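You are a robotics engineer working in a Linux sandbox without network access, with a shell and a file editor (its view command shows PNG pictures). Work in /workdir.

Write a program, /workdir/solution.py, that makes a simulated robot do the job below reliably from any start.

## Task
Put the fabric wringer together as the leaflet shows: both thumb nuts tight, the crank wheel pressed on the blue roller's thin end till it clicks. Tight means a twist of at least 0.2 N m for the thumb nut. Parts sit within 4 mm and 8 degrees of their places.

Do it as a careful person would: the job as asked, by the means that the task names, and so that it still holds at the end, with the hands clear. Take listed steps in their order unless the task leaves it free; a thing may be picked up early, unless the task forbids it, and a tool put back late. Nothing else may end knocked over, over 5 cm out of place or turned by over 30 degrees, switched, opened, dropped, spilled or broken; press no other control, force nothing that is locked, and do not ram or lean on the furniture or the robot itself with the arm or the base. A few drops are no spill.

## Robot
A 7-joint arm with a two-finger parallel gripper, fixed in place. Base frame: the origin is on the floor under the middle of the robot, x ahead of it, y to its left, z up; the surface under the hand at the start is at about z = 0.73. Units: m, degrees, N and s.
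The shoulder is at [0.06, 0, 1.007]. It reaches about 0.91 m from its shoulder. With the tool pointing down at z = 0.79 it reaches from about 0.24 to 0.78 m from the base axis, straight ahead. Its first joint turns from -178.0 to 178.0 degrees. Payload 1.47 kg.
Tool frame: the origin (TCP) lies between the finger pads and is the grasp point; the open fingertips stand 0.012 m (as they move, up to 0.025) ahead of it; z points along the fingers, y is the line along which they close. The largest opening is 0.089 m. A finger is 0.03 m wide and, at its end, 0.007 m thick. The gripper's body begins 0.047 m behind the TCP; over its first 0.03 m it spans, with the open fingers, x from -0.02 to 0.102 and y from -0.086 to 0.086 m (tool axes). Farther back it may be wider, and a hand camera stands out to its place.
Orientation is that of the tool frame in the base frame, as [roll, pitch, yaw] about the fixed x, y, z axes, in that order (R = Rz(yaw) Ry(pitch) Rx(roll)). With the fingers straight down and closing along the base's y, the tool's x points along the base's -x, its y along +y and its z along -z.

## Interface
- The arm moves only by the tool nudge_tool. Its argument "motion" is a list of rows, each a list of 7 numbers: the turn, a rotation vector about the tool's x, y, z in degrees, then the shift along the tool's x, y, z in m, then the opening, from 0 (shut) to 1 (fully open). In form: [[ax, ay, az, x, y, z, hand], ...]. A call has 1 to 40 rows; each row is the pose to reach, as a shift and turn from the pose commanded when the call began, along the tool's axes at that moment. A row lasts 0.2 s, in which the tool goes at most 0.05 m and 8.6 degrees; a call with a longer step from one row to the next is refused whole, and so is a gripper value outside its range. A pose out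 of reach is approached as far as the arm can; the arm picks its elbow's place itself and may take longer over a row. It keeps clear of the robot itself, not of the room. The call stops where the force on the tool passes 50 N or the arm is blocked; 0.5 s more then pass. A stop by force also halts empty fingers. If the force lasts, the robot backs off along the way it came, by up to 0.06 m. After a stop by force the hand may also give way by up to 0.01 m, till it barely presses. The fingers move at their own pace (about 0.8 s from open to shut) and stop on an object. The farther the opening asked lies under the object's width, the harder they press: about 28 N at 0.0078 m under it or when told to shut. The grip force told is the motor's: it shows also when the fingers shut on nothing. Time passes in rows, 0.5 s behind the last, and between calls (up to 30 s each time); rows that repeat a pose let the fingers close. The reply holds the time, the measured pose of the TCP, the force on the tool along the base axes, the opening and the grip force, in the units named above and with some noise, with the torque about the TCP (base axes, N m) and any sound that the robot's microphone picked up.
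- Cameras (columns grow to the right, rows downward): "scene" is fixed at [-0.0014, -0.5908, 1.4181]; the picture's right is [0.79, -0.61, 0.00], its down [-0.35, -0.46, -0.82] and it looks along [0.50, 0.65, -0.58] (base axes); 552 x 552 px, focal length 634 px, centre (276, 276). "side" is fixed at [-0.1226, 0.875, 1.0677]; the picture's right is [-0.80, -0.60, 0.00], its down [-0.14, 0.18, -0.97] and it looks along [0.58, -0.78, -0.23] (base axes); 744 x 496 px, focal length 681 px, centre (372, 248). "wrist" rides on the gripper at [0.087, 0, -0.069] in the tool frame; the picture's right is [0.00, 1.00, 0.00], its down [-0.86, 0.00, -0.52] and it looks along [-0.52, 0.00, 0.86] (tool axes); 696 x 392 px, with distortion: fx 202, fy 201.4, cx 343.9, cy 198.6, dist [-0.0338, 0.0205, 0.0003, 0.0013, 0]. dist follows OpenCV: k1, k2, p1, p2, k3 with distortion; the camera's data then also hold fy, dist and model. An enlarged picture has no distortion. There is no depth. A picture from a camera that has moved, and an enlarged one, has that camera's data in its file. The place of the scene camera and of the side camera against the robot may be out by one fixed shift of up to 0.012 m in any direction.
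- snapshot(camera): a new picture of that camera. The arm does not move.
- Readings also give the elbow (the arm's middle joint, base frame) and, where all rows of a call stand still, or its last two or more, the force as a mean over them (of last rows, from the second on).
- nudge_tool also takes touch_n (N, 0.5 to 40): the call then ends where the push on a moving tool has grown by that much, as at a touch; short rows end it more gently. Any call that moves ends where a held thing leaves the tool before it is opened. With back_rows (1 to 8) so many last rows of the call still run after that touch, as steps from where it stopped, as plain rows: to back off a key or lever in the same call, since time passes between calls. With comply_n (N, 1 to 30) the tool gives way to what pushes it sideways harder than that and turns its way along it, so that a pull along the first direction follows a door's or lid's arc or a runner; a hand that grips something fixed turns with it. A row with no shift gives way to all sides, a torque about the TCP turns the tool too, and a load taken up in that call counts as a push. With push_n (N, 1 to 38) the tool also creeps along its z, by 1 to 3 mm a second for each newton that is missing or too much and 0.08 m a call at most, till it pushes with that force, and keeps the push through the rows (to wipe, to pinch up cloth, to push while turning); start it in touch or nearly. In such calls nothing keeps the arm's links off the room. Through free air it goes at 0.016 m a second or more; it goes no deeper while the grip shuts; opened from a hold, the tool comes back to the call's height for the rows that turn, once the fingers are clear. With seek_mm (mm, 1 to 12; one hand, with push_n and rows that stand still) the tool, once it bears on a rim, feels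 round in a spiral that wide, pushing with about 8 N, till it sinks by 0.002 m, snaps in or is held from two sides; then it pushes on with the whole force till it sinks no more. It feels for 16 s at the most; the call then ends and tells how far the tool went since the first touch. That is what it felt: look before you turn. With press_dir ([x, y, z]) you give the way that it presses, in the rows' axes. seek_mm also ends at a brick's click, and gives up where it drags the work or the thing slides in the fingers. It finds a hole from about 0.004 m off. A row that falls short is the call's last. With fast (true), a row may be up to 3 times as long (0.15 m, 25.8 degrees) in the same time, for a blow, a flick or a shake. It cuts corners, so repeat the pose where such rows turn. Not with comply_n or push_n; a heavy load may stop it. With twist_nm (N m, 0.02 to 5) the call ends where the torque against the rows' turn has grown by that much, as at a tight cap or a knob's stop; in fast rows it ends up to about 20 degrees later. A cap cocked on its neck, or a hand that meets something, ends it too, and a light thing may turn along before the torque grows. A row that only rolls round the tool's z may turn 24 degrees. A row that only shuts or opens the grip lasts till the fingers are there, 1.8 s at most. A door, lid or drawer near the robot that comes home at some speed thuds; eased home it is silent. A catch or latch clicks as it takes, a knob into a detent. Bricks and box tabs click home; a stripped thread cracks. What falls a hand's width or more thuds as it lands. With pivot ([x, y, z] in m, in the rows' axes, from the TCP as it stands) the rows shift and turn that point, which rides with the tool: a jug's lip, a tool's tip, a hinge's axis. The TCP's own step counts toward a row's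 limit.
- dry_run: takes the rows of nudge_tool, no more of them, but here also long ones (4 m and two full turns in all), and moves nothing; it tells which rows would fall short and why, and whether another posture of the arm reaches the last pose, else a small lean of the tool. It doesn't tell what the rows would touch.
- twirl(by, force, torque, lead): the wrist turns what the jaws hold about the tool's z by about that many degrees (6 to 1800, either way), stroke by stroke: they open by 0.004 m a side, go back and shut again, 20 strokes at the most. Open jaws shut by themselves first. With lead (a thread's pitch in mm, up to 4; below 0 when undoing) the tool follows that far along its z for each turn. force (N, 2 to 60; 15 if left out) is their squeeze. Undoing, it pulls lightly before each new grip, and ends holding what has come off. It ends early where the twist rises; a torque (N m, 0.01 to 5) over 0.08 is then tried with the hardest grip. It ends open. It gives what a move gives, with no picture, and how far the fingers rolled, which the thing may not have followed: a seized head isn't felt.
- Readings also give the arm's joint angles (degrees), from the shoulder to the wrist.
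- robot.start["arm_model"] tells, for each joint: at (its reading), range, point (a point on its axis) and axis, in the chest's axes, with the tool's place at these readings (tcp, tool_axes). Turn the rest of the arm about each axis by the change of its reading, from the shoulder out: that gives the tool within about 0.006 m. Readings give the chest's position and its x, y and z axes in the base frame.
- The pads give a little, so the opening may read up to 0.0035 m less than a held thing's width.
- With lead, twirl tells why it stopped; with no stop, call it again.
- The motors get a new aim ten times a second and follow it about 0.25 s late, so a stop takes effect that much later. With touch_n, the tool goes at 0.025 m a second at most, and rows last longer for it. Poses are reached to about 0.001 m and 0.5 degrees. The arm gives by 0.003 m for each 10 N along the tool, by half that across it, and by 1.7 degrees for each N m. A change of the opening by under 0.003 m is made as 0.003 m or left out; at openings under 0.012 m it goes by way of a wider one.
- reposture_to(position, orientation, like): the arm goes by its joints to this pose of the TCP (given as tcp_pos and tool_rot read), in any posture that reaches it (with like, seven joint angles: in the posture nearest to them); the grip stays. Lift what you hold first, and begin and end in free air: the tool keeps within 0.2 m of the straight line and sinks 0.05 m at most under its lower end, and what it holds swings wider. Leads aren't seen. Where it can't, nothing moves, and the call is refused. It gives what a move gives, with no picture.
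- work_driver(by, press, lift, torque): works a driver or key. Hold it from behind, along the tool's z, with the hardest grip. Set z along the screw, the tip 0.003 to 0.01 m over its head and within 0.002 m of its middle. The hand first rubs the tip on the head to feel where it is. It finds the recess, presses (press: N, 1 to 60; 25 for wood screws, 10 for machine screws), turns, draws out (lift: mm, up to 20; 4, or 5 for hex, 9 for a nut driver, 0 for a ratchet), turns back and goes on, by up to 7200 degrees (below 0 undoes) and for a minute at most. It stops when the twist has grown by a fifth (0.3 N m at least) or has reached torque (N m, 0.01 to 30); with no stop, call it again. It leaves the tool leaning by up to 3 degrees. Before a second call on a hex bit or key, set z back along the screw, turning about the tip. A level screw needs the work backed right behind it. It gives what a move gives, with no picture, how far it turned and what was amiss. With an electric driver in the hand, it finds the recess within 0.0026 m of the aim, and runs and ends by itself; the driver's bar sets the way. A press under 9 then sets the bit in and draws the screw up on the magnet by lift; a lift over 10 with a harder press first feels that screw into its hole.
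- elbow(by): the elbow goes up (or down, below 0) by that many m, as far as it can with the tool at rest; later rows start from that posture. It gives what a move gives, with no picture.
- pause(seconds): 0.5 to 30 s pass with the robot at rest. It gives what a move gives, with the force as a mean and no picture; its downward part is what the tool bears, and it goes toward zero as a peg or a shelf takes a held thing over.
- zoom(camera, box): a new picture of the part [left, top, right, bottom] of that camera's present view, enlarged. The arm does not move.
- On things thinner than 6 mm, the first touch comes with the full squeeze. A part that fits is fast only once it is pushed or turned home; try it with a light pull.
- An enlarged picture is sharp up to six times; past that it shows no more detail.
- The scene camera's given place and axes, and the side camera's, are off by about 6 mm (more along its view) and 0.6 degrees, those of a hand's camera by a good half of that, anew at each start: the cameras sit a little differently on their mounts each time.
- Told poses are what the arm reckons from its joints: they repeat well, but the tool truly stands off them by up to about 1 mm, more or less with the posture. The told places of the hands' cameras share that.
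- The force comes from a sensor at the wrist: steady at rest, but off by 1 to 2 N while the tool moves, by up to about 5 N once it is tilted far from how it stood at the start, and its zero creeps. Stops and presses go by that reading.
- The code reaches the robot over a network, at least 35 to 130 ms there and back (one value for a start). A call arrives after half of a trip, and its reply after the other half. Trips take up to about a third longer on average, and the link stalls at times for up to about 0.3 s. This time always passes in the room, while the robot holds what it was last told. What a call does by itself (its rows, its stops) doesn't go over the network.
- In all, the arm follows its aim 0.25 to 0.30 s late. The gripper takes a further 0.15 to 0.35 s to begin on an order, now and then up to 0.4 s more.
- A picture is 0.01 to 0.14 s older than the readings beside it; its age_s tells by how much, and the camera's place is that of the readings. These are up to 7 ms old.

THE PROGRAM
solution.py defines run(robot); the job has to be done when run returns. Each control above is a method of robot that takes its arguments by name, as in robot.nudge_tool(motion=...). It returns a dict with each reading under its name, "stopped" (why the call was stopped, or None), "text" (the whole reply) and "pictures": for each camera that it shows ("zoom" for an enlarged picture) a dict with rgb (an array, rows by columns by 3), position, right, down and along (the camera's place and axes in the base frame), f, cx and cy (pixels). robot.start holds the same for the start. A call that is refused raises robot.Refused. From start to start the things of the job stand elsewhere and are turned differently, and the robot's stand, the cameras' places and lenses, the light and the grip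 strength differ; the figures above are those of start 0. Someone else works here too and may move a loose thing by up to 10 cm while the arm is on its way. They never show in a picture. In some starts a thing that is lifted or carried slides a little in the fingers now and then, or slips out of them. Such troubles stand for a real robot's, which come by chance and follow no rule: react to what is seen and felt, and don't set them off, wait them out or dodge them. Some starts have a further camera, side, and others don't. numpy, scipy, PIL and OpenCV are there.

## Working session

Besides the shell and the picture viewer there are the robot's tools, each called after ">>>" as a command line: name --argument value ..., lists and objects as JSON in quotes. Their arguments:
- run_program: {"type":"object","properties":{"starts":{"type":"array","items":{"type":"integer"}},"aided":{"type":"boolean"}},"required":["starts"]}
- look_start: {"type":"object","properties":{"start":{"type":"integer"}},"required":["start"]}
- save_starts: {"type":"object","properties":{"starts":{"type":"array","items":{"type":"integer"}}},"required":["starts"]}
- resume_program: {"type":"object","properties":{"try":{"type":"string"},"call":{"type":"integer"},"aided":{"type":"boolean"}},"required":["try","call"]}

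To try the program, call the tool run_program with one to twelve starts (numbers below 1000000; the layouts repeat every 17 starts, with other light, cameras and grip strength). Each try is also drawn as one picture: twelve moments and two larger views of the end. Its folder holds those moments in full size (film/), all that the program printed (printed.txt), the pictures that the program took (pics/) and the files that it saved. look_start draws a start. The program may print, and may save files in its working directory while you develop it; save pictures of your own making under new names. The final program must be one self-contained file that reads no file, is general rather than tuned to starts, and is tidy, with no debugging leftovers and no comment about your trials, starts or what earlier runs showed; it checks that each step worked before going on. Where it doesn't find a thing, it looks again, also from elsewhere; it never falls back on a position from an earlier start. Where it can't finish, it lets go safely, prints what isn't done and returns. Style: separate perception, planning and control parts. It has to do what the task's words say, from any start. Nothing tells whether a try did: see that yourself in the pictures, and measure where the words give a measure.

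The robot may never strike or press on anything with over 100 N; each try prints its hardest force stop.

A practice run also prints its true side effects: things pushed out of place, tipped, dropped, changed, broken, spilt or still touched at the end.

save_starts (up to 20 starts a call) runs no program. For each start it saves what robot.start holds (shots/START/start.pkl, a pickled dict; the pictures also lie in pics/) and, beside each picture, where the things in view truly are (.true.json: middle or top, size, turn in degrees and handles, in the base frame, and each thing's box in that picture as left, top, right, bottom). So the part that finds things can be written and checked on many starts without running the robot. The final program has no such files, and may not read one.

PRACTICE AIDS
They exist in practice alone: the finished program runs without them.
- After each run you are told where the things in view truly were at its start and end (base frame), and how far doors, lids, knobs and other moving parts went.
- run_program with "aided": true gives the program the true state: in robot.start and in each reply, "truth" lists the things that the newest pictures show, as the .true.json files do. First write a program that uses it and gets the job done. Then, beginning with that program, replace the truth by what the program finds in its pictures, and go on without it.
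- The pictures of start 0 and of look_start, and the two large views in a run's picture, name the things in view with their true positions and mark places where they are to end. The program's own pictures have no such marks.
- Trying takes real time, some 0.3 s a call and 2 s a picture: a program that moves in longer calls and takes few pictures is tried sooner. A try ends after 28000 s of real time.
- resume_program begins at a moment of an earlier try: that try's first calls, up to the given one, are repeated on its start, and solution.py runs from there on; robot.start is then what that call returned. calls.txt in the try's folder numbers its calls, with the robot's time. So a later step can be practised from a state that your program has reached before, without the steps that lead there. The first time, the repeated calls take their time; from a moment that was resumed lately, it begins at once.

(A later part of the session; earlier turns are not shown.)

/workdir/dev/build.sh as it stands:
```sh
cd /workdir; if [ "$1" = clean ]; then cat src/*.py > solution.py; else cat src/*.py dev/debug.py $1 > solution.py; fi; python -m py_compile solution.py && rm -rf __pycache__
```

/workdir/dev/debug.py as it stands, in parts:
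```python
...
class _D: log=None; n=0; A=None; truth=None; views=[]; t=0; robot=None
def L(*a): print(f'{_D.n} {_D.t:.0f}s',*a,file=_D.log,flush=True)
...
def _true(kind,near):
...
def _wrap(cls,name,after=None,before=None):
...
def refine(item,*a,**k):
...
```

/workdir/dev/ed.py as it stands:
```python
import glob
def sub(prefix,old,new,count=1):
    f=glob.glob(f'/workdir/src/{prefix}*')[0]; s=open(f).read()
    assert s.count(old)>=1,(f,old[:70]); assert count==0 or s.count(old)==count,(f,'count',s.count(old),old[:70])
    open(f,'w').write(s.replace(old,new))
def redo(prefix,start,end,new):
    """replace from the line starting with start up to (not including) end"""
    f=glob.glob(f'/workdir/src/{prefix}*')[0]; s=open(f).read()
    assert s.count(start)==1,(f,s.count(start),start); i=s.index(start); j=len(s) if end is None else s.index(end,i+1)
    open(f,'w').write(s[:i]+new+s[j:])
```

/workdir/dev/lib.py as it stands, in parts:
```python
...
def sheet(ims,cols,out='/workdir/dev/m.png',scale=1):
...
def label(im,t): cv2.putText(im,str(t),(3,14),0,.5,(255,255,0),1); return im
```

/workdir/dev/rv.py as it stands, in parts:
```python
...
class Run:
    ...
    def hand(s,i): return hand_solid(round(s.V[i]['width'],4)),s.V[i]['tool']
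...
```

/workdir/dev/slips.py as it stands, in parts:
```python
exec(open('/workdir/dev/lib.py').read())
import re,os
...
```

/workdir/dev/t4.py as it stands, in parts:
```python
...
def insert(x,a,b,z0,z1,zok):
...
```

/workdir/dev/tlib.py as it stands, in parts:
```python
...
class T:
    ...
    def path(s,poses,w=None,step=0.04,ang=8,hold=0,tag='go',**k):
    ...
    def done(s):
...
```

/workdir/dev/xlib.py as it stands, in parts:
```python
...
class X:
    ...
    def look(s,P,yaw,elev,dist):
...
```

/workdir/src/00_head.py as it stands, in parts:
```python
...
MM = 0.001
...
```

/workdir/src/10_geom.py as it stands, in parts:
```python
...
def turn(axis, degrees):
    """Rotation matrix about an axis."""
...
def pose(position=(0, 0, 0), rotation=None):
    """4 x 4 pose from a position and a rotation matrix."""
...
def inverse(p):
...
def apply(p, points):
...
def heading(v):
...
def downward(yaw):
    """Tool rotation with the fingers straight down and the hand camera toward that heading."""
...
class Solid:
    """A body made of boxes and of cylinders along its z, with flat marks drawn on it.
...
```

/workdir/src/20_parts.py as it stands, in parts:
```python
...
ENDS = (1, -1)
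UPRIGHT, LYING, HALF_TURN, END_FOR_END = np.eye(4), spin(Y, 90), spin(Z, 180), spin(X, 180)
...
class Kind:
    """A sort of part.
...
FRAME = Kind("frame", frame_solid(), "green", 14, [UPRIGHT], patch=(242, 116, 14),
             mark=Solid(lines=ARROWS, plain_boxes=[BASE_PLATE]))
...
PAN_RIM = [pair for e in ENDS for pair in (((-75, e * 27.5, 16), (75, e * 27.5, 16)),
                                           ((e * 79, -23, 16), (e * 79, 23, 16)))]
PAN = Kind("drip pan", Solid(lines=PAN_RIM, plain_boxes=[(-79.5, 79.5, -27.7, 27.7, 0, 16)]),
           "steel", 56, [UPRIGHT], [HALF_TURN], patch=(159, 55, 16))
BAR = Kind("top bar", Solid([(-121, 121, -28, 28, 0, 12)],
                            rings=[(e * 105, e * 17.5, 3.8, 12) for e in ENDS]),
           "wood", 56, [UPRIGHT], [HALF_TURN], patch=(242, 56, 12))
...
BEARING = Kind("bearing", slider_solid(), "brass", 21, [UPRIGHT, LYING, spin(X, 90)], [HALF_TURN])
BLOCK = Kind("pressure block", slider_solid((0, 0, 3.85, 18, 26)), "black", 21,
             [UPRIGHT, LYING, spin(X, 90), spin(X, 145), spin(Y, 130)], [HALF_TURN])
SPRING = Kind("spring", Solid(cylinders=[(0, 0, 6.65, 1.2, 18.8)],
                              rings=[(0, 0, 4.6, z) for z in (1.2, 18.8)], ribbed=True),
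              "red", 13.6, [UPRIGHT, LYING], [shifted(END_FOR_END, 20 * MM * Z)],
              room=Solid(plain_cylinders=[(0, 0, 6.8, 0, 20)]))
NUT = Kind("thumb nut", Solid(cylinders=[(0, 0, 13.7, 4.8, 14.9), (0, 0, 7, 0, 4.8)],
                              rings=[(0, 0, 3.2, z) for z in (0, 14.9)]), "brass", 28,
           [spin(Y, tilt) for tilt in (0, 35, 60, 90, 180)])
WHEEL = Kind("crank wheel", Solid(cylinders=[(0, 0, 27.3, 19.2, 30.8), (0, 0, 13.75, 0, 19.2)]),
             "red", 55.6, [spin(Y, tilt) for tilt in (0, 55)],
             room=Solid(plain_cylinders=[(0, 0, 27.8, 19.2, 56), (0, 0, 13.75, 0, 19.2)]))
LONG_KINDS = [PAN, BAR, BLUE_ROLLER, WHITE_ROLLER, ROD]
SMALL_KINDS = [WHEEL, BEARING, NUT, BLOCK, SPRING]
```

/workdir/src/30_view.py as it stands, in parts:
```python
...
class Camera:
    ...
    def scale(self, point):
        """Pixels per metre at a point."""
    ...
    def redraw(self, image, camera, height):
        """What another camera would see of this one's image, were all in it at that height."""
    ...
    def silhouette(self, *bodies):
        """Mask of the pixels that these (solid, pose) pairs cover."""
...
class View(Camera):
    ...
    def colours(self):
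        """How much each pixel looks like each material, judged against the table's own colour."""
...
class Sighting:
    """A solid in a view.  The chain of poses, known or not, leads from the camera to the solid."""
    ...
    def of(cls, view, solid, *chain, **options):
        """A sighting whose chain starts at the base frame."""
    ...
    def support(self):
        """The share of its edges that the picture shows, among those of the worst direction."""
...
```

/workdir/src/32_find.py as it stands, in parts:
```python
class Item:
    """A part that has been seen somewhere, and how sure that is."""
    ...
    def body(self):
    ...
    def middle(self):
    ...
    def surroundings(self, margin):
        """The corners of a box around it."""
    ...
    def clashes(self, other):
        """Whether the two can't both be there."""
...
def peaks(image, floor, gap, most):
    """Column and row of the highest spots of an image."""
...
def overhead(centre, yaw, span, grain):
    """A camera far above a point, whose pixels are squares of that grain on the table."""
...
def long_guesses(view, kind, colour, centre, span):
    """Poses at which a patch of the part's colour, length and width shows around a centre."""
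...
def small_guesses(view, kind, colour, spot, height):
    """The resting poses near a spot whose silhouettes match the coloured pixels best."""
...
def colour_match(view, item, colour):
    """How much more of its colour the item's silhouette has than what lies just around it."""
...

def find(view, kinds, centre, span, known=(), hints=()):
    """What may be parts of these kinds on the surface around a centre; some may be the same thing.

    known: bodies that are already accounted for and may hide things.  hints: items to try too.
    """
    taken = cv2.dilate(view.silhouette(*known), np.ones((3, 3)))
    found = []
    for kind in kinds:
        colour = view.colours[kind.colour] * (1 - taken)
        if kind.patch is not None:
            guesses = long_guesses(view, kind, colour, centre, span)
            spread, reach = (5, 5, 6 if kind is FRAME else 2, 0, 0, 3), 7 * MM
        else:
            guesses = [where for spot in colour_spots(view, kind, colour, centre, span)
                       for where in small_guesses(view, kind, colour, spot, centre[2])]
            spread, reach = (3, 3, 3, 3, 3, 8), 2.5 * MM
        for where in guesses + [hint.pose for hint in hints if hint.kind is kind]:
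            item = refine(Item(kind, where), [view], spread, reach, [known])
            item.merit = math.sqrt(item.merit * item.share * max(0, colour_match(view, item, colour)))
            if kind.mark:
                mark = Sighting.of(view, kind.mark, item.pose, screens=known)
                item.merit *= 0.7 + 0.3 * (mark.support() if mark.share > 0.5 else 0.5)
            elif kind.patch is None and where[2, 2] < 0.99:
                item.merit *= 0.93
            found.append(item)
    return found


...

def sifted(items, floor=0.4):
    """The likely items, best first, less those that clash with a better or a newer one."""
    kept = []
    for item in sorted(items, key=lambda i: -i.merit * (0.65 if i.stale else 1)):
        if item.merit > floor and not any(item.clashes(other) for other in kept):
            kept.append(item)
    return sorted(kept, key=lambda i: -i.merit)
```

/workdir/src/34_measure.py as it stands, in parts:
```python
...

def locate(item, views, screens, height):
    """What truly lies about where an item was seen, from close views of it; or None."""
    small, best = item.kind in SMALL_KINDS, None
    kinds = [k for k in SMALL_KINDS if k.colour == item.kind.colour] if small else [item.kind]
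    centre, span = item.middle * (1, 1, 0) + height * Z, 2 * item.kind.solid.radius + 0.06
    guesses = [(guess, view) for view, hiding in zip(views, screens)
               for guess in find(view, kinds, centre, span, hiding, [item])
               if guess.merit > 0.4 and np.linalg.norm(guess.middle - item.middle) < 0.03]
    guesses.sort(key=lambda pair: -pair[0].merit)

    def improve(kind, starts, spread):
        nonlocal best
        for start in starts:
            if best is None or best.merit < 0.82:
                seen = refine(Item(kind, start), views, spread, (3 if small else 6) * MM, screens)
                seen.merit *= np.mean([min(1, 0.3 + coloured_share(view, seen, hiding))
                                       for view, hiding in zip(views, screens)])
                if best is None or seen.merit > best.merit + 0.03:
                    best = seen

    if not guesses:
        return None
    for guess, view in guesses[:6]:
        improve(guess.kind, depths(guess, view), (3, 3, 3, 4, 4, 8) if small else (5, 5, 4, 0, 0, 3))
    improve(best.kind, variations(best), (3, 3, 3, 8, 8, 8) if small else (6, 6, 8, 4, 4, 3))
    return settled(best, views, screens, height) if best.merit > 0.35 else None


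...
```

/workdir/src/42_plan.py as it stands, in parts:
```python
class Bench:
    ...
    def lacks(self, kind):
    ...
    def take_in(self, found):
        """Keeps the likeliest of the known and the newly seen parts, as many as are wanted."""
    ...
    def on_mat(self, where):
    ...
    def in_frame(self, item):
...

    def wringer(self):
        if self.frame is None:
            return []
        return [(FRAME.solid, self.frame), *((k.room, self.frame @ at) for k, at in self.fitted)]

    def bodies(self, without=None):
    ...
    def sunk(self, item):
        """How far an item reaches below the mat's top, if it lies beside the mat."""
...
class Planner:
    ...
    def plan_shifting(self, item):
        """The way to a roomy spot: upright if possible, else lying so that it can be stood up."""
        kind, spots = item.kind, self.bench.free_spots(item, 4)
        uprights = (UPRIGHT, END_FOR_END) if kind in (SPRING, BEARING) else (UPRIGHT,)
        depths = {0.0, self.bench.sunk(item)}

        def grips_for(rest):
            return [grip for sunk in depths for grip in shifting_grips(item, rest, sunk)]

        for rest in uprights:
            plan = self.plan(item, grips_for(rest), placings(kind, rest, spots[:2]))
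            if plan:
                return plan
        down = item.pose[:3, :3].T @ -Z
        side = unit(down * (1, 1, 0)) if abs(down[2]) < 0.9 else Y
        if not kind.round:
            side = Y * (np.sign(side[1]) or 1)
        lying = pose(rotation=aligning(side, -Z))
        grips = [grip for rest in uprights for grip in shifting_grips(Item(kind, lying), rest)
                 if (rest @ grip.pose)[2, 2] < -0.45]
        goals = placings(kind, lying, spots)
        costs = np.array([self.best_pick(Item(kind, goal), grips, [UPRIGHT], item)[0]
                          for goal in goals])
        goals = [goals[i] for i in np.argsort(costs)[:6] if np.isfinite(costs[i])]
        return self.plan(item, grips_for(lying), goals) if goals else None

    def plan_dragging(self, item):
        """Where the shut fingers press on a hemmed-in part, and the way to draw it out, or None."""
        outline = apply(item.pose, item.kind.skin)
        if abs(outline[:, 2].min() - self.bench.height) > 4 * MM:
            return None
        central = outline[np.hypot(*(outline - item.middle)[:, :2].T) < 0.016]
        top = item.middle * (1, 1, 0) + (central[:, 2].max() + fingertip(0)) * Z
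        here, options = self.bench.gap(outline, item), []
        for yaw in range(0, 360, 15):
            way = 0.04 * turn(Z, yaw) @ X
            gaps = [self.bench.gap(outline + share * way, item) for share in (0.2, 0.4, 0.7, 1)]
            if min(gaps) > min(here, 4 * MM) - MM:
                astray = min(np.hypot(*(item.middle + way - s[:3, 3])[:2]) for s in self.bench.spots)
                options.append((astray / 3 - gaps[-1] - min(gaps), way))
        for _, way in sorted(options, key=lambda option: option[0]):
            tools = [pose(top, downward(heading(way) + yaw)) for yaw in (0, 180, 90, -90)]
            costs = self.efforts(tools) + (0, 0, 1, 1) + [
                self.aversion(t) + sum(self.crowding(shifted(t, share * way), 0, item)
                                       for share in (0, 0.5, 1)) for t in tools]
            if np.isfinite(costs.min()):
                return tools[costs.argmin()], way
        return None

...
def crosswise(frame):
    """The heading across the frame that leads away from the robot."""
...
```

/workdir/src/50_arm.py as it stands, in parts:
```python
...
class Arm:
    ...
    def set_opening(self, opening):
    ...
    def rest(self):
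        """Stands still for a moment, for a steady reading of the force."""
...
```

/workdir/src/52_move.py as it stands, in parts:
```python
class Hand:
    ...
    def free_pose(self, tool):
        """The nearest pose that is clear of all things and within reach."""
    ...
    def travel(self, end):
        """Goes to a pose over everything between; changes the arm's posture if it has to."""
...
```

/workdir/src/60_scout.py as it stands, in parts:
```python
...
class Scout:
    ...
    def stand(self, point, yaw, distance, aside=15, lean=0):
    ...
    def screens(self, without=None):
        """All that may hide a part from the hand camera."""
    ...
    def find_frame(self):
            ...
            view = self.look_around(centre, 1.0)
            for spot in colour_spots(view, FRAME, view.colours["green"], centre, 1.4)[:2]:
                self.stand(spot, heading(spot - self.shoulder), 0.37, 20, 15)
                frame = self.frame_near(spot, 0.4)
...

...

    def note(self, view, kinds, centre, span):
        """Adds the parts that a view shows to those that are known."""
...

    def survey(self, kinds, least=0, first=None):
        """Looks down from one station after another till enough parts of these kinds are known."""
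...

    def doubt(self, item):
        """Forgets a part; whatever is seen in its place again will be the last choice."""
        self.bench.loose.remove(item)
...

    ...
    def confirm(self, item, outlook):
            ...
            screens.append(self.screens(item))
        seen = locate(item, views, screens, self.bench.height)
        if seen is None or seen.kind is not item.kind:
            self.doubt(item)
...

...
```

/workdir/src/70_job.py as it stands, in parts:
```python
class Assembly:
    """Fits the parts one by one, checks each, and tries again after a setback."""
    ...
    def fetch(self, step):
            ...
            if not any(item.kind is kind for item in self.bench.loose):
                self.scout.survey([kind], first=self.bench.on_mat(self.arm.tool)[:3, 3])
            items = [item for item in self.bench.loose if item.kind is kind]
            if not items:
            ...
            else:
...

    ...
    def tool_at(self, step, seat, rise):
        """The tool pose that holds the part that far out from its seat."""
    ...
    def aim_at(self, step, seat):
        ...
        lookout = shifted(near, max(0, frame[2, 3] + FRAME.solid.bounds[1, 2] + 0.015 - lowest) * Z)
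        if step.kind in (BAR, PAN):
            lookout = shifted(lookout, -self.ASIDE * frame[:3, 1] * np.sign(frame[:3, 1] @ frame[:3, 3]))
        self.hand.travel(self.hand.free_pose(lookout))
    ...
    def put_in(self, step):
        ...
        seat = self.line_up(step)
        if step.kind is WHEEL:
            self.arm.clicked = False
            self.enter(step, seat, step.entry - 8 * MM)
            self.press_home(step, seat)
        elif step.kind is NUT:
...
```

```bash
cd /workdir && cat > /tmp/e.py <<'X'
import sys; sys.path.insert(0,'/workdir/dev')
from ed import *
sub('20','''PAN = Kind("drip pan", Solid(lines=PAN_RIM, plain_boxes=[(-79.5, 79.5, -27.7, 27.7, 0, 16)]),
           "steel", 56, [UPRIGHT], [HALF_TURN], patch=(159, 55, 16))
''','''PAN_WALLS = [box for e in ENDS for box in ((-79.5, 79.5, e * 25.7, e * 27.7, 0, 16),
                                           (e * 77.5, e * 79.5, -27.7, 27.7, 0, 16))]
PAN = Kind("drip pan", Solid(lines=PAN_RIM, plain_boxes=[(-79.5, 79.5, -27.7, 27.7, 0, 16)]),
           "steel", 56, [UPRIGHT], [HALF_TURN], patch=(159, 55, 16),
           room=Solid(plain_boxes=[(-79.5, 79.5, -27.7, 27.7, 0, 3), *PAN_WALLS]))
''')
sub('20','''SMALL_KINDS = [WHEEL, BEARING, NUT, BLOCK, SPRING]''','''SMALL_KINDS = [WHEEL, BEARING, NUT, BLOCK, SPRING]
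PROPS = [kind.room for kind in (FRAME, *LONG_KINDS)]  # what a fallen part may come to lie on''')
redo('32','def find(view','def sifted','''def find(view, kinds, centre, span, known=(), hints=(), props=()):
    """What may be parts of these kinds on the surface around a centre; some may be the same thing.

    known: bodies that are already accounted for and may hide things.  hints: items to try too.
    props: the solids among the known on which a part may lie.
    """
    taken, propping = (view.silhouette(*(body for body in known if (body[0] in props) == prop))
                       for prop in (False, True))
    taken, ground = cv2.dilate(taken, np.ones((3, 3))), np.maximum(view.colours["table"], propping)
    found = []
    for kind in kinds:
        colour = view.colours[kind.colour] * (1 - taken)
        if kind.patch is not None:
            guesses = long_guesses(view, kind, colour, centre, span)
            spread, reach = (5, 5, 6 if kind is FRAME else 2, 0, 0, 3), 7 * MM
        else:
            guesses = [where for spot in colour_spots(view, kind, colour, ground, centre, span)
                       for where in small_guesses(view, kind, colour, spot, centre[2])]
            spread, reach = (3, 3, 3, 3, 3, 8), 2.5 * MM
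        for where in guesses + [hint.pose for hint in hints if hint.kind is kind]:
            item = refine(Item(kind, where), [view], spread, reach, [known])
            match = max(0, colour_match(view, item, colour))
            item.merit = math.sqrt(item.merit * item.share * match)
            if kind.mark:
                mark = Sighting.of(view, kind.mark, item.pose, screens=known)
                item.merit *= 0.7 + 0.3 * (mark.support() if mark.share > 0.5 else 0.5)
            elif kind.patch is None and where[2, 2] < 0.99:
                item.merit *= 0.93
            found.append(item)
    return found


def colour_spots(view, kind, colour, ground, centre, span):
    """Places with a spot of the part's colour and about its size, and with ground around it."""
    grain, height = 2 * MM, centre[2] + kind.solid.middle[2]
    camera = overhead(centre, 0, span, grain)
    radius = 0.5 * kind.solid.radius / grain
    blur = max(0.3, 0.4 * grain * view.scale(centre))
    top, ground = (view.redraw(cv2.GaussianBlur(image, (0, 0), blur), camera, height)
                   for image in (colour, ground))
    spots = cv2.GaussianBlur(top, (0, 0), 0.8 * radius) - cv2.GaussianBlur(top, (0, 0), 3 * radius)
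    spots *= cv2.GaussianBlur(ground, (0, 0), 3 * radius) > 0.15
    return [camera.ground(*at, height) for at in peaks(spots, 0.2, round(2 * radius), 8)]


''')
sub('60','''            for spot in colour_spots(view, FRAME, view.colours["green"], centre, 1.4)[:2]:
''','''            green, table = view.colours["green"], view.colours["table"]
            for spot in colour_spots(view, FRAME, green, table, centre, 1.4)[:2]:
''')
sub('34','def locate(item, views, screens, height):','def locate(item, views, screens, height, props=()):')
sub('34','find(view, kinds, centre, span, hiding, [item])','find(view, kinds, centre, span, hiding, [item], props)')
sub('42','''    def wringer(self):
''','''    def levels(self):
        """The heights at which a part may lie in the wringer: its base, the pan, the top bar."""
        return self.height + np.array([13.3, 17.3, 146][:2 + self.capped]) * MM

    def level_under(self, item):
        """The height of the surface on which an item most likely lies."""
        bottom = apply(item.pose, item.kind.skin)[:, 2].min()
        levels = [self.height, *(self.levels() if self.in_frame(item) else ())]
        return min(levels, key=lambda level: abs(level - bottom))

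    def wringer(self):
''')
sub('42','''        depths = {0.0, self.bench.sunk(item)}
''','''        depths = {0.0, self.bench.sunk(item), 1.5 * MM * self.bench.in_frame(item)}
''')
sub('42','''        if abs(outline[:, 2].min() - self.bench.height) > 4 * MM:''','''        if abs(outline[:, 2].min() - self.bench.level_under(item)) > 4 * MM:''')
sub('60','''        seen = locate(item, views, screens, self.bench.height)
''','''        props = PROPS if self.bench.in_frame(item) else ()
        seen = locate(item, views, screens, self.bench.level_under(item), props)
''')
redo('60','    def note(self, view','    def survey(','''    def record(self, found):
        """Adds what has been found to the known parts, with little trust where there was doubt."""
        found = sifted(found)
        for item in found:
            if any(item.kind is other.kind and item.clashes(other) for other in self.doubted):
                item.merit = min(item.merit, 0.41)
        self.bench.take_in(found)

    def note(self, view, kinds, centre, span):
        """Records the parts that a view shows on the table, the large ones first."""
        for group in ([k for k in kinds if k in LONG_KINDS], [k for k in kinds if k is WHEEL],
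                      [k for k in kinds if k in SMALL_KINDS and k is not WHEEL]):
            known = [*self.hand.bodies(), *self.bench.wringer(),
                     *(i.body for i in self.bench.loose
                       if i.merit > 0.55 and i.kind.solid.radius > 0.035 and i.kind not in group)]
            self.record(find(view, group, centre, span, known))

''')
sub('60','''    def doubt(self, item):
''','''    def search_wringer(self, kind):
        """Looks from both sides for a small part that has fallen into the wringer or onto it."""
        frame = self.bench.frame
        for side in ENDS:
            point = apply(frame, side * 0.04 * Y)
            self.stand(point, crosswise(frame), 0.32, 5)
            view = self.look(Item(FRAME, frame).surroundings(0.02))
            centres = [frame[:3, 3] * (1, 1, 0) + level * Z for level in self.bench.levels()]
            self.record([item for centre in centres
                         for item in find(view, [kind], centre, 0.3, self.screens(), props=PROPS)
                         if self.bench.in_frame(item)])

    def search(self, kind):
        """Looks for a part where the hand is, then all over the table, then in the wringer."""
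        self.survey([kind], first=self.bench.on_mat(self.arm.tool)[:3, 3])
        if kind in SMALL_KINDS and self.bench.lacks(kind):
            self.search_wringer(kind)

    def doubt(self, item):
''')
sub('70','''                self.scout.survey([kind], first=self.bench.on_mat(self.arm.tool)[:3, 3])
''','''                self.scout.search(kind)
''')
sub('70','''        if step.kind in (BAR, PAN):
            lookout =''','''        if step.kind is WHEEL:
            lookout = self.tool_at(step, seat, start + 0.025)
        elif step.kind in (BAR, PAN):
            lookout =''')
X
python /tmp/e.py && cat >> dev/debug.py <<'X'
_wrap(Scout,'search_wringer',lambda r,b,s,k:L('in wringer',*[f'{i.kind.name.split()[-1]}{i.merit*100:.0f}{apply(inverse(s.bench.frame),i.middle)*1e3}{_true(k,i.middle)}' for i in s.bench.loose if i.kind is k]))
X
bash dev/build.sh; grep STEP runs/035_start37/log.txt | tr '\n' ';'; grep STEP runs/035_start38/log.txt | tr '\n' ';'
```

```text
28 53s STEP drip pan 1;60 112s STEP bearing 1;89 151s STEP bearing 1;118 192s STEP blue roller 1;147 238s STEP white roller 1;175 280s STEP pressure block 1;204 316s STEP pressure block 1;232 353s STEP spring 1;273 404s STEP spring 1;301 439s STEP top bar 1;329 480s STEP thumb nut 1;362 678s STEP thumb nut 1;424 926s STEP guide rod 1;451 995s STEP guide rod 1;479 1061s STEP crank wheel 1;28 53s STEP drip pan 1;60 112s STEP bearing 1;88 151s STEP bearing 1;116 194s STEP blue roller 1;145 240s STEP white roller 1;173 280s STEP pressure block 1;201 314s STEP pressure block 1;230 352s STEP spring 1;260 388s STEP spring 1;288 421s STEP top bar 1;316 460s STEP thumb nut 1;349 659s STEP thumb nut 1;383 862s STEP guide rod 1;412 936s STEP guide rod 1;439 996s STEP crank wheel 1;
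```

```bash
cd /workdir && cat > dev/dropin.py <<'X'

_lu=Assembly.line_up; _D.done=set()
def _line_up(s,st):
    n=len(s.bench.fitted); rng=np.random.default_rng(int(abs(s.bench.frame[0,3])*1e6)+n)
    where={1:(rng.uniform(-45,45),rng.uniform(-12,12)),2:(rng.uniform(-50,50),rng.choice([-44,44])),5:(rng.uniform(-50,50),rng.choice([-44,44,-44])),8:(rng.uniform(-50,50),-43),10:(rng.uniform(-70,70),rng.uniform(-8,8))}.get(n)
    if where is not None and n not in _D.done:
        _D.done.add(n); l=s.hand.load; f=s.bench.frame
        R=s.arm.aim[:3,:3] if n<3 or n==10 else downward(heading(f[:3,1]*np.sign(where[1])))@turn(Y,-25)
        T=pose(apply(f,np.array([*where,20])*MM)-R@l.middle,R)
        try:
            s.hand.travel(s.hand.free_pose(T)); L('DROP',st.kind.name,apply(inverse(f)@s.arm.tool,l.middle)*1e3)
        except Dropped: raise
        except Setback: L('nodrop')
        s.arm.set_opening(s.arm.width+.012); s.arm.rest(); raise Dropped
    if n==11: raise SystemExit
    return _lu(s,st)
Assembly.line_up=_line_up
_r2=run
def run(robot):
    try: _r2(robot)
    except SystemExit: print('enough')
X
bash dev/build.sh dev/dropin.py
```

```text
(no output)
```

>>> run_program --starts '[51,56,57,60,62]' --aided true

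```text
start 51: the program ran to its end; ended at 1759 s after 718 calls; force stops 0; side effects: none; picture: runs/037_start51/film.png
truly, at the start (base frame, m): wringer frame middle [0.499, 0.102, 0.819], turned -90.0 degrees; drip pan middle [0.438, -0.228, 0.747], turned -90.0 degrees; blue drive roller middle [0.489, 0.397, 0.764], turned 180.0 degrees; white roller middle [0.561, 0.407, 0.764], turned 180.0 degrees; top bar middle [0.389, 0.407, 0.745], turned -90.0 degrees; brass bearing middle [0.404, 0.214, 0.748], turned -45.0 degrees; pressure block middle [0.28, 0.197, 0.752], turned 60.0 degrees; red spring middle [0.292, 0.11, 0.749], turned -168.0 degrees; guide rod middle [0.523, -0.198, 0.757], turned 0.0 degrees; brass bearing middle [0.298, 0.074, 0.748], turned -68.0 degrees; pressure block middle [0.393, 0.116, 0.752], turned -91.0 degrees; red spring middle [0.482, -0.05, 0.749], turned -165.0 degrees; guide rod middle [0.571, -0.198, 0.757], turned 0.0 degrees; thumb nut middle [0.408, -0.019, 0.746], turned -84.0 degrees; thumb nut middle [0.343, -0.172, 0.746], turned -90.0 degrees; crank wheel middle [0.295, -0.039, 0.767], turned -177.0 degrees
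truly, at the end (base frame, m): wringer frame middle [0.499, 0.102, 0.819], turned -90.0 degrees; drip pan middle [0.497, 0.102, 0.76], turned 90.0 degrees; blue drive roller middle [0.489, 0.397, 0.764], turned 180.0 degrees; white roller middle [0.561, 0.407, 0.764], turned 180.0 degrees; top bar middle [0.389, 0.407, 0.745], turned -90.0 degrees; brass bearing middle [0.553, 0.112, 0.763], turned -175.0 degrees; pressure block middle [0.28, 0.197, 0.752], turned 60.0 degrees; red spring middle [0.292, 0.11, 0.749], turned -168.0 degrees; guide rod middle [0.523, -0.198, 0.757], turned 0.0 degrees; brass bearing middle [0.498, -0.003, 0.775], turned -90.0 degrees; pressure block middle [0.393, 0.116, 0.752], turned -91.0 degrees; red spring middle [0.482, -0.05, 0.749], turned -165.0 degrees; guide rod middle [0.571, -0.198, 0.757], turned 0.0 degrees; thumb nut middle [0.408, -0.019, 0.746], turned -84.0 degrees; thumb nut middle [0.343, -0.172, 0.746], turned -90.0 degrees; crank wheel middle [0.295, -0.039, 0.767], turned -177.0 degrees
bearing: the part left the fingers
bearing: it isn't in its place
bearing: the part left the fingers
bearing: it doesn't come to lie so that it can be fitted
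bearing: it doesn't come to lie so that it can be fitted
bearing: it doesn't come to lie so that it can be fitted
bearing: it doesn't come to lie so that it can be fitted
bearing: it doesn't come to lie so that it can be fitted
bearing: it doesn't come to lie so that it can be fitted
bearing: the part left the fingers
bearing: it isn't in its place
Not fitted: bearing, blue roller, white roller, pressure block, pressure block, spring, spring, top bar, thumb nut, thumb nut, guide rod, guide rod, crank wheel
real 2536 cpu 778

start 56: the program ran to its end; ended at 1372 s after 816 calls; force stops 0; side effects: none; picture: runs/037_start56/film.png
truly, at the start (base frame, m): wringer frame middle [0.488, -0.03, 0.819], turned -90.0 degrees; drip pan middle [0.428, -0.36, 0.747], turned -90.0 degrees; blue drive roller middle [0.478, 0.265, 0.764], turned -180.0 degrees; white roller middle [0.55, 0.275, 0.764], turned -180.0 degrees; top bar middle [0.378, 0.275, 0.745], turned -90.0 degrees; brass bearing middle [0.278, 0.068, 0.748], turned 123.0 degrees; pressure block middle [0.273, -0.161, 0.752], turned -105.0 degrees; red spring middle [0.281, 0.0, 0.749], turned 75.0 degrees; guide rod middle [0.513, -0.33, 0.757], turned 0.0 degrees; brass bearing middle [0.336, 0.041, 0.748], turned 101.0 degrees; pressure block middle [0.383, 0.062, 0.752], turned 172.0 degrees; red spring middle [0.366, 0.105, 0.749], turned 17.0 degrees; guide rod middle [0.561, -0.33, 0.757], turned 0.0 degrees; thumb nut middle [0.267, -0.081, 0.746], turned -122.0 degrees; thumb nut middle [0.373, -0.132, 0.746], turned 55.0 degrees; crank wheel middle [0.328, -0.4, 0.767], turned -90.0 degrees
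truly, at the end (base frame, m): wringer frame middle [0.488, -0.03, 0.819], turned -90.0 degrees; drip pan middle [0.488, -0.03, 0.76], turned -89.0 degrees; blue drive roller middle [0.488, -0.039, 0.791], turned -180.0 degrees; white roller middle [0.489, -0.03, 0.827], turned 0.0 degrees; top bar middle [0.378, 0.275, 0.745], turned -90.0 degrees; brass bearing middle [0.488, -0.135, 0.775], turned -90.0 degrees; pressure block middle [0.644, -0.036, 0.741], turned 0.0 degrees; red spring middle [0.281, 0.0, 0.749], turned 75.0 degrees; guide rod middle [0.513, -0.33, 0.757], turned 0.0 degrees; brass bearing middle [0.487, 0.075, 0.775], turned -90.0 degrees; pressure block middle [0.488, -0.135, 0.847], turned 90.0 degrees; red spring middle [0.366, 0.105, 0.749], turned 17.0 degrees; guide rod middle [0.561, -0.33, 0.757], turned 0.0 degrees; thumb nut middle [0.267, -0.081, 0.746], turned -122.0 degrees; thumb nut middle [0.373, -0.132, 0.746], turned 55.0 degrees; crank wheel middle [0.328, -0.4, 0.767], turned -90.0 degrees
bearing: the part left the fingers
bearing: it isn't in its place
bearing: the part left the fingers
bearing: it isn't in its place
pressure block: the part left the fingers
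pressure block: it isn't in its place
pressure block: it isn't where it was seen
pressure block: the arm stopped short
pressure block: it isn't where it was seen
pressure block: it isn't where it was seen
pressure block: it isn't where it was seen
pressure block: it isn't where it was seen
pressure block: it isn't where it was seen
pressure block: it isn't where it was seen
pressure block: it isn't where it was seen
pressure block: it isn't where it was seen
Not fitted: pressure block, spring, spring, top bar, thumb nut, thumb nut, guide rod, guide rod, crank wheel
real 1461 cpu 271

start 57: the program ran to its end; ended at 1452 s after 830 calls; force stops 0; side effects: wr nut1 is still touched; picture: runs/037_start57/film.png
truly, at the start (base frame, m): wringer frame middle [0.543, -0.154, 0.819], turned -89.0 degrees; drip pan middle [0.486, -0.484, 0.747], turned -89.0 degrees; blue drive roller middle [0.53, 0.141, 0.764], turned -179.0 degrees; white roller middle [0.602, 0.152, 0.764], turned -179.0 degrees; top bar middle [0.43, 0.15, 0.745], turned -89.0 degrees; brass bearing middle [0.427, -0.19, 0.748], turned 89.0 degrees; pressure block middle [0.439, -0.126, 0.752], turned 39.0 degrees; red spring middle [0.393, -0.067, 0.749], turned -129.0 degrees; guide rod middle [0.571, -0.453, 0.757], turned 1.0 degrees; brass bearing middle [0.332, -0.007, 0.748], turned -7.0 degrees; pressure block middle [0.427, -0.289, 0.752], turned 140.0 degrees; red spring middle [0.352, -0.283, 0.749], turned 28.0 degrees; guide rod middle [0.619, -0.453, 0.757], turned 1.0 degrees; thumb nut middle [0.323, -0.206, 0.746], turned 52.0 degrees; thumb nut middle [0.416, -0.239, 0.746], turned 6.0 degrees; crank wheel middle [0.386, -0.525, 0.767], turned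 -89.0 degrees
truly, at the end (base frame, m): wringer frame middle [0.543, -0.154, 0.819], turned -89.0 degrees; drip pan middle [0.544, -0.152, 0.76], turned -89.0 degrees; blue drive roller middle [0.543, -0.164, 0.791], turned -180.0 degrees; white roller middle [0.544, -0.153, 0.827], turned 1.0 degrees; top bar middle [0.544, -0.153, 0.879], turned 90.0 degrees; brass bearing middle [0.544, -0.259, 0.775], turned 91.0 degrees; pressure block middle [0.719, -0.226, 0.741], turned 165.0 degrees; red spring middle [0.541, -0.049, 0.862], turned -21.0 degrees; guide rod middle [0.571, -0.453, 0.757], turned 1.0 degrees; brass bearing middle [0.542, -0.048, 0.775], turned -89.0 degrees; pressure block middle [0.542, -0.048, 0.847], turned 91.0 degrees; red spring middle [0.545, -0.259, 0.844], turned 81.0 degrees; guide rod middle [0.619, -0.453, 0.757], turned 1.0 degrees; thumb nut middle [0.539, -0.168, 0.913], turned 46.0 degrees; thumb nut middle [0.561, -0.258, 0.892], turned 1.0 degrees; crank wheel middle [0.386, -0.525, 0.767], turned -89.0 degrees
bearing: the part left the fingers
bearing: it isn't in its place
bearing: the part left the fingers
bearing: it isn't in its place
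pressure block: the part left the fingers
spring: the fingers didn't close on the part
spring: it isn't where it was seen
spring: the part left the fingers
spring: it isn't in its place
thumb nut: the part left the fingers
real 1711 cpu 218
enough

start 60: the program ran to its end; ended at 1322 s after 747 calls; force stops 0; side effects: wr nut2 is still touched; picture: runs/037_start60/film.png
truly, at the start (base frame, m): wringer frame middle [0.421, 0.355, 0.819], turned -44.0 degrees; drip pan middle [0.615, 0.082, 0.747], turned -44.0 degrees; blue drive roller middle [0.202, 0.553, 0.764], turned -134.0 degrees; white roller middle [0.245, 0.612, 0.764], turned -134.0 degrees; top bar middle [0.125, 0.489, 0.745], turned -44.0 degrees; brass bearing middle [0.425, 0.19, 0.748], turned 28.0 degrees; pressure block middle [0.486, 0.204, 0.752], turned -31.0 degrees; red spring middle [0.309, 0.314, 0.749], turned 108.0 degrees; guide rod middle [0.653, 0.163, 0.757], turned 46.0 degrees; brass bearing middle [0.265, 0.232, 0.748], turned -44.0 degrees; pressure block middle [0.292, 0.168, 0.752], turned 25.0 degrees; red spring middle [0.324, 0.141, 0.749], turned -152.0 degrees; guide rod middle [0.687, 0.198, 0.757], turned 46.0 degrees; thumb nut middle [0.464, 0.096, 0.746], turned -44.0 degrees; thumb nut middle [0.509, 0.053, 0.746], turned -44.0 degrees; crank wheel middle [0.574, -0.018, 0.767], turned -44.0 degrees
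truly, at the end (base frame, m): wringer frame middle [0.421, 0.355, 0.819], turned -44.0 degrees; drip pan middle [0.42, 0.355, 0.76], turned 136.0 degrees; blue drive roller middle [0.427, 0.347, 0.791], turned -134.0 degrees; white roller middle [0.422, 0.355, 0.827], turned 46.0 degrees; top bar middle [0.421, 0.355, 0.879], turned 136.0 degrees; brass bearing middle [0.496, 0.281, 0.775], turned -44.0 degrees; pressure block middle [0.496, 0.282, 0.847], turned 135.0 degrees; red spring middle [0.344, 0.428, 0.862], turned -27.0 degrees; guide rod middle [0.653, 0.164, 0.757], turned 46.0 degrees; brass bearing middle [0.345, 0.428, 0.775], turned -44.0 degrees; pressure block middle [0.345, 0.429, 0.847], turned 136.0 degrees; red spring middle [0.495, 0.281, 0.862], turned -140.0 degrees; guide rod middle [0.687, 0.198, 0.757], turned 46.0 degrees; thumb nut middle [0.508, 0.294, 0.892], turned -32.0 degrees; thumb nut middle [0.396, 0.386, 0.913], turned -43.0 degrees; crank wheel middle [0.574, -0.018, 0.767], turned -44.0 degrees
frame: the frame doesn't show as expected
frame: the frame doesn't show as expected
frame: the frame doesn't show as expected
frame: the frame doesn't show as expected
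drip pan: the part left the fingers
bearing: the part left the fingers
bearing: it isn't in its place
bearing: the part left the fingers
bearing: it isn't in its place
pressure block: the part left the fingers
pressure block: it isn't in its place
spring: the part left the fingers
spring: it isn't in its place
thumb nut: the part left the fingers
real 1625 cpu 194
enough

start 62: the program ran to its end; ended at 1066 s after 547 calls; force stops 0; side effects: none; picture: runs/037_start62/film.png
truly, at the start (base frame, m): wringer frame middle [0.638, 0.02, 0.819], turned -90.0 degrees; drip pan middle [0.578, -0.31, 0.747], turned -90.0 degrees; blue drive roller middle [0.628, 0.315, 0.764], turned -180.0 degrees; white roller middle [0.7, 0.325, 0.764], turned -180.0 degrees; top bar middle [0.528, 0.325, 0.745], turned -90.0 degrees; brass bearing middle [0.44, 0.068, 0.748], turned 88.0 degrees; pressure block middle [0.608, -0.131, 0.752], turned -12.0 degrees; red spring middle [0.436, -0.01, 0.749], turned -144.0 degrees; guide rod middle [0.663, -0.28, 0.757], turned 0.0 degrees; brass bearing middle [0.537, 0.134, 0.748], turned -62.0 degrees; pressure block middle [0.433, 0.108, 0.752], turned -115.0 degrees; red spring middle [0.571, -0.131, 0.749], turned -43.0 degrees; guide rod middle [0.711, -0.28, 0.757], turned 0.0 degrees; thumb nut middle [0.49, 0.043, 0.746], turned -26.0 degrees; thumb nut middle [0.417, -0.133, 0.746], turned 32.0 degrees; crank wheel middle [0.478, -0.35, 0.767], turned -90.0 degrees
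truly, at the end (base frame, m): wringer frame middle [0.638, 0.02, 0.819], turned -90.0 degrees; drip pan middle [0.638, 0.021, 0.76], turned 90.0 degrees; blue drive roller middle [0.628, 0.315, 0.764], turned -180.0 degrees; white roller middle [0.7, 0.325, 0.764], turned -180.0 degrees; top bar middle [0.528, 0.325, 0.745], turned -90.0 degrees; brass bearing middle [0.639, -0.085, 0.775], turned -91.0 degrees; pressure block middle [0.608, -0.131, 0.752], turned -12.0 degrees; red spring middle [0.436, -0.01, 0.749], turned -144.0 degrees; guide rod middle [0.663, -0.28, 0.757], turned 0.0 degrees; brass bearing middle [0.633, 0.066, 0.765], turned -61.0 degrees; pressure block middle [0.433, 0.108, 0.752], turned -115.0 degrees; red spring middle [0.571, -0.131, 0.749], turned -43.0 degrees; guide rod middle [0.711, -0.28, 0.757], turned 0.0 degrees; thumb nut middle [0.49, 0.043, 0.746], turned -26.0 degrees; thumb nut middle [0.417, -0.133, 0.746], turned 32.0 degrees; crank wheel middle [0.478, -0.35, 0.767], turned -90.0 degrees
drip pan: the part left the fingers
bearing: the part left the fingers
bearing: it isn't in its place
bearing: the hand can't get at it
bearing: the hand can't get at it
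bearing: the hand can't get at it
bearing: the hand can't get at it
bearing: the hand can't get at it
bearing: the hand can't get at it
bearing: the hand can't get at it
bearing: the hand can't get at it
Not fitted: bearing, blue roller, white roller, pressure block, pressure block, spring, spring, top bar, thumb nut, thumb nut, guide rod, guide rod, crank wheel
real 1193 cpu 346
```

```bash
cd /workdir; head -22 runs/037_start60/log.txt | cut -c1-200; cat > dev/c2.py <<'X'
exec(open('/workdir/dev/rv.py').read())
R=Run('037_start60'); ims=[]
print([(i,z['by']) for i,z in enumerate(R.V[:30])])
for i in (0,1,2,3,4,7): ims.append(label(R.view(i).rgb[:,:,::-1].copy(),i))
sheet(ims,3,scale=.65)
X
python dev/c2.py; grep -h "leant\|hardest" runs/037*/log.txt | cut -c1-200
```

```text
1 3s   reposture True [ 45.5 -22.7   1.9 122.1   0.7  65.5  -0.8]
14 19s SETBACK the frame doesn't show as expected ['get_ready', 'calibrate']
15 22s   reposture True [ 44.5 -22.6   0.9 122.1   0.8  65.5  -0.6]
28 37s SETBACK the frame doesn't show as expected ['get_ready', 'calibrate']
29 40s   reposture True [ 44.6 -22.4   0.9 121.9   0.3  65.7  -0.1]
42 55s SETBACK the frame doesn't show as expected ['get_ready', 'calibrate']
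43 58s   reposture True [ 44.1 -22.6   1.2 122.1   0.6  65.4  -0.4]
56 74s SETBACK the frame doesn't show as expected ['get_ready', 'calibrate']
57 77s   reposture True [ 44.5 -22.5   0.9 122.    0.4  65.6  -0.3]
70 92s calib [ 4.  -3.9 -1.7][0.  0.2 0. ] [421.6 354.9 744.9]
73 105s   feel False from [-0.4 -0.3 -0.3] at [ 0.1 -0.2 57.8] off [ 0.1 -0.2 -0.2] F [ 0.   0.  -0.1] T [0. 0. 1.] w 0.02
74 108s   feel True from [ 0.1 -0.2 -0.2] at [-0.1 -0.  32.6] off [-0.1 -0.  14.6] F [ 0.  -0.1  0.6] T [-2.  3. -1.] w 0.02
74 108s   floor -5.4
75 109s touch [ 4.  -1.1 -6.4][0.  0.2 0. ] [421.6 354.9 739.5]
93 145s survey bar94 pan93 wheel91 nut90 spring89 spring88 nut87 block84 bearing83 roller82 bearing82 roller73 rod69 block66 rod65
93 145s STEP drip pan 1
99 156s   locate ('drip pan', 0.88)
99 156s  confirm drip pan pic32 [ 0.9 -0.8  1.1][0.  0.  0.5] up 1.0 z 0.0 true[-1.2  1.4 -0.5] tilt0
99 156s  pick drip pan cost 0.8 tilt 0 0 drop 0 open 72 [  9.  24.   1. 107.  -1.  49.  54.]
103 161s   feel False from [-0.6 -0.   0.1] at [312.2 -61.4  27.3] off [-0.5 -0.  -0.8] F [-0.  -0.2  0.1] T [ 0. -2. -1.] w 0.0716
105 163s   load pic33 0.82 [ 0.6  0.1 -0.1][ 0.1 -0.4 -0.2] true[-2.4  0.1  0.5] tilt0 hold 0.84
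108 167s   ! nudge_tool stopped in row 7: the held thing left the tool; the commanded pose is now the measured one
[(0, 'look_around'), (1, 'look_around'), (2, 'calibrate'), (3, 'calibrate'), (4, 'calibrate'), (5, 'look_around'), (6, 'look_around'), (7, 'calibrate'), (8, 'calibrate'), (9, 'calibrate'), (10, 'look_around'), (11, 'look_around'), (12, 'calibrate'), (13, 'calibrate'), (14, 'calibrate'), (15, 'look_around'), (16, 'look_around'), (17, 'calibrate'), (18, 'calibrate'), (19, 'calibrate'), (20, 'look_around'), (21, 'look_around'), (22, 'calibrate'), (23, 'calibrate'), (24, 'calibrate'), (25, 'look_around'), (26, 'look_around'), (27, 'look_around'), (28, 'look_around'), (29, 'look_around')]
```

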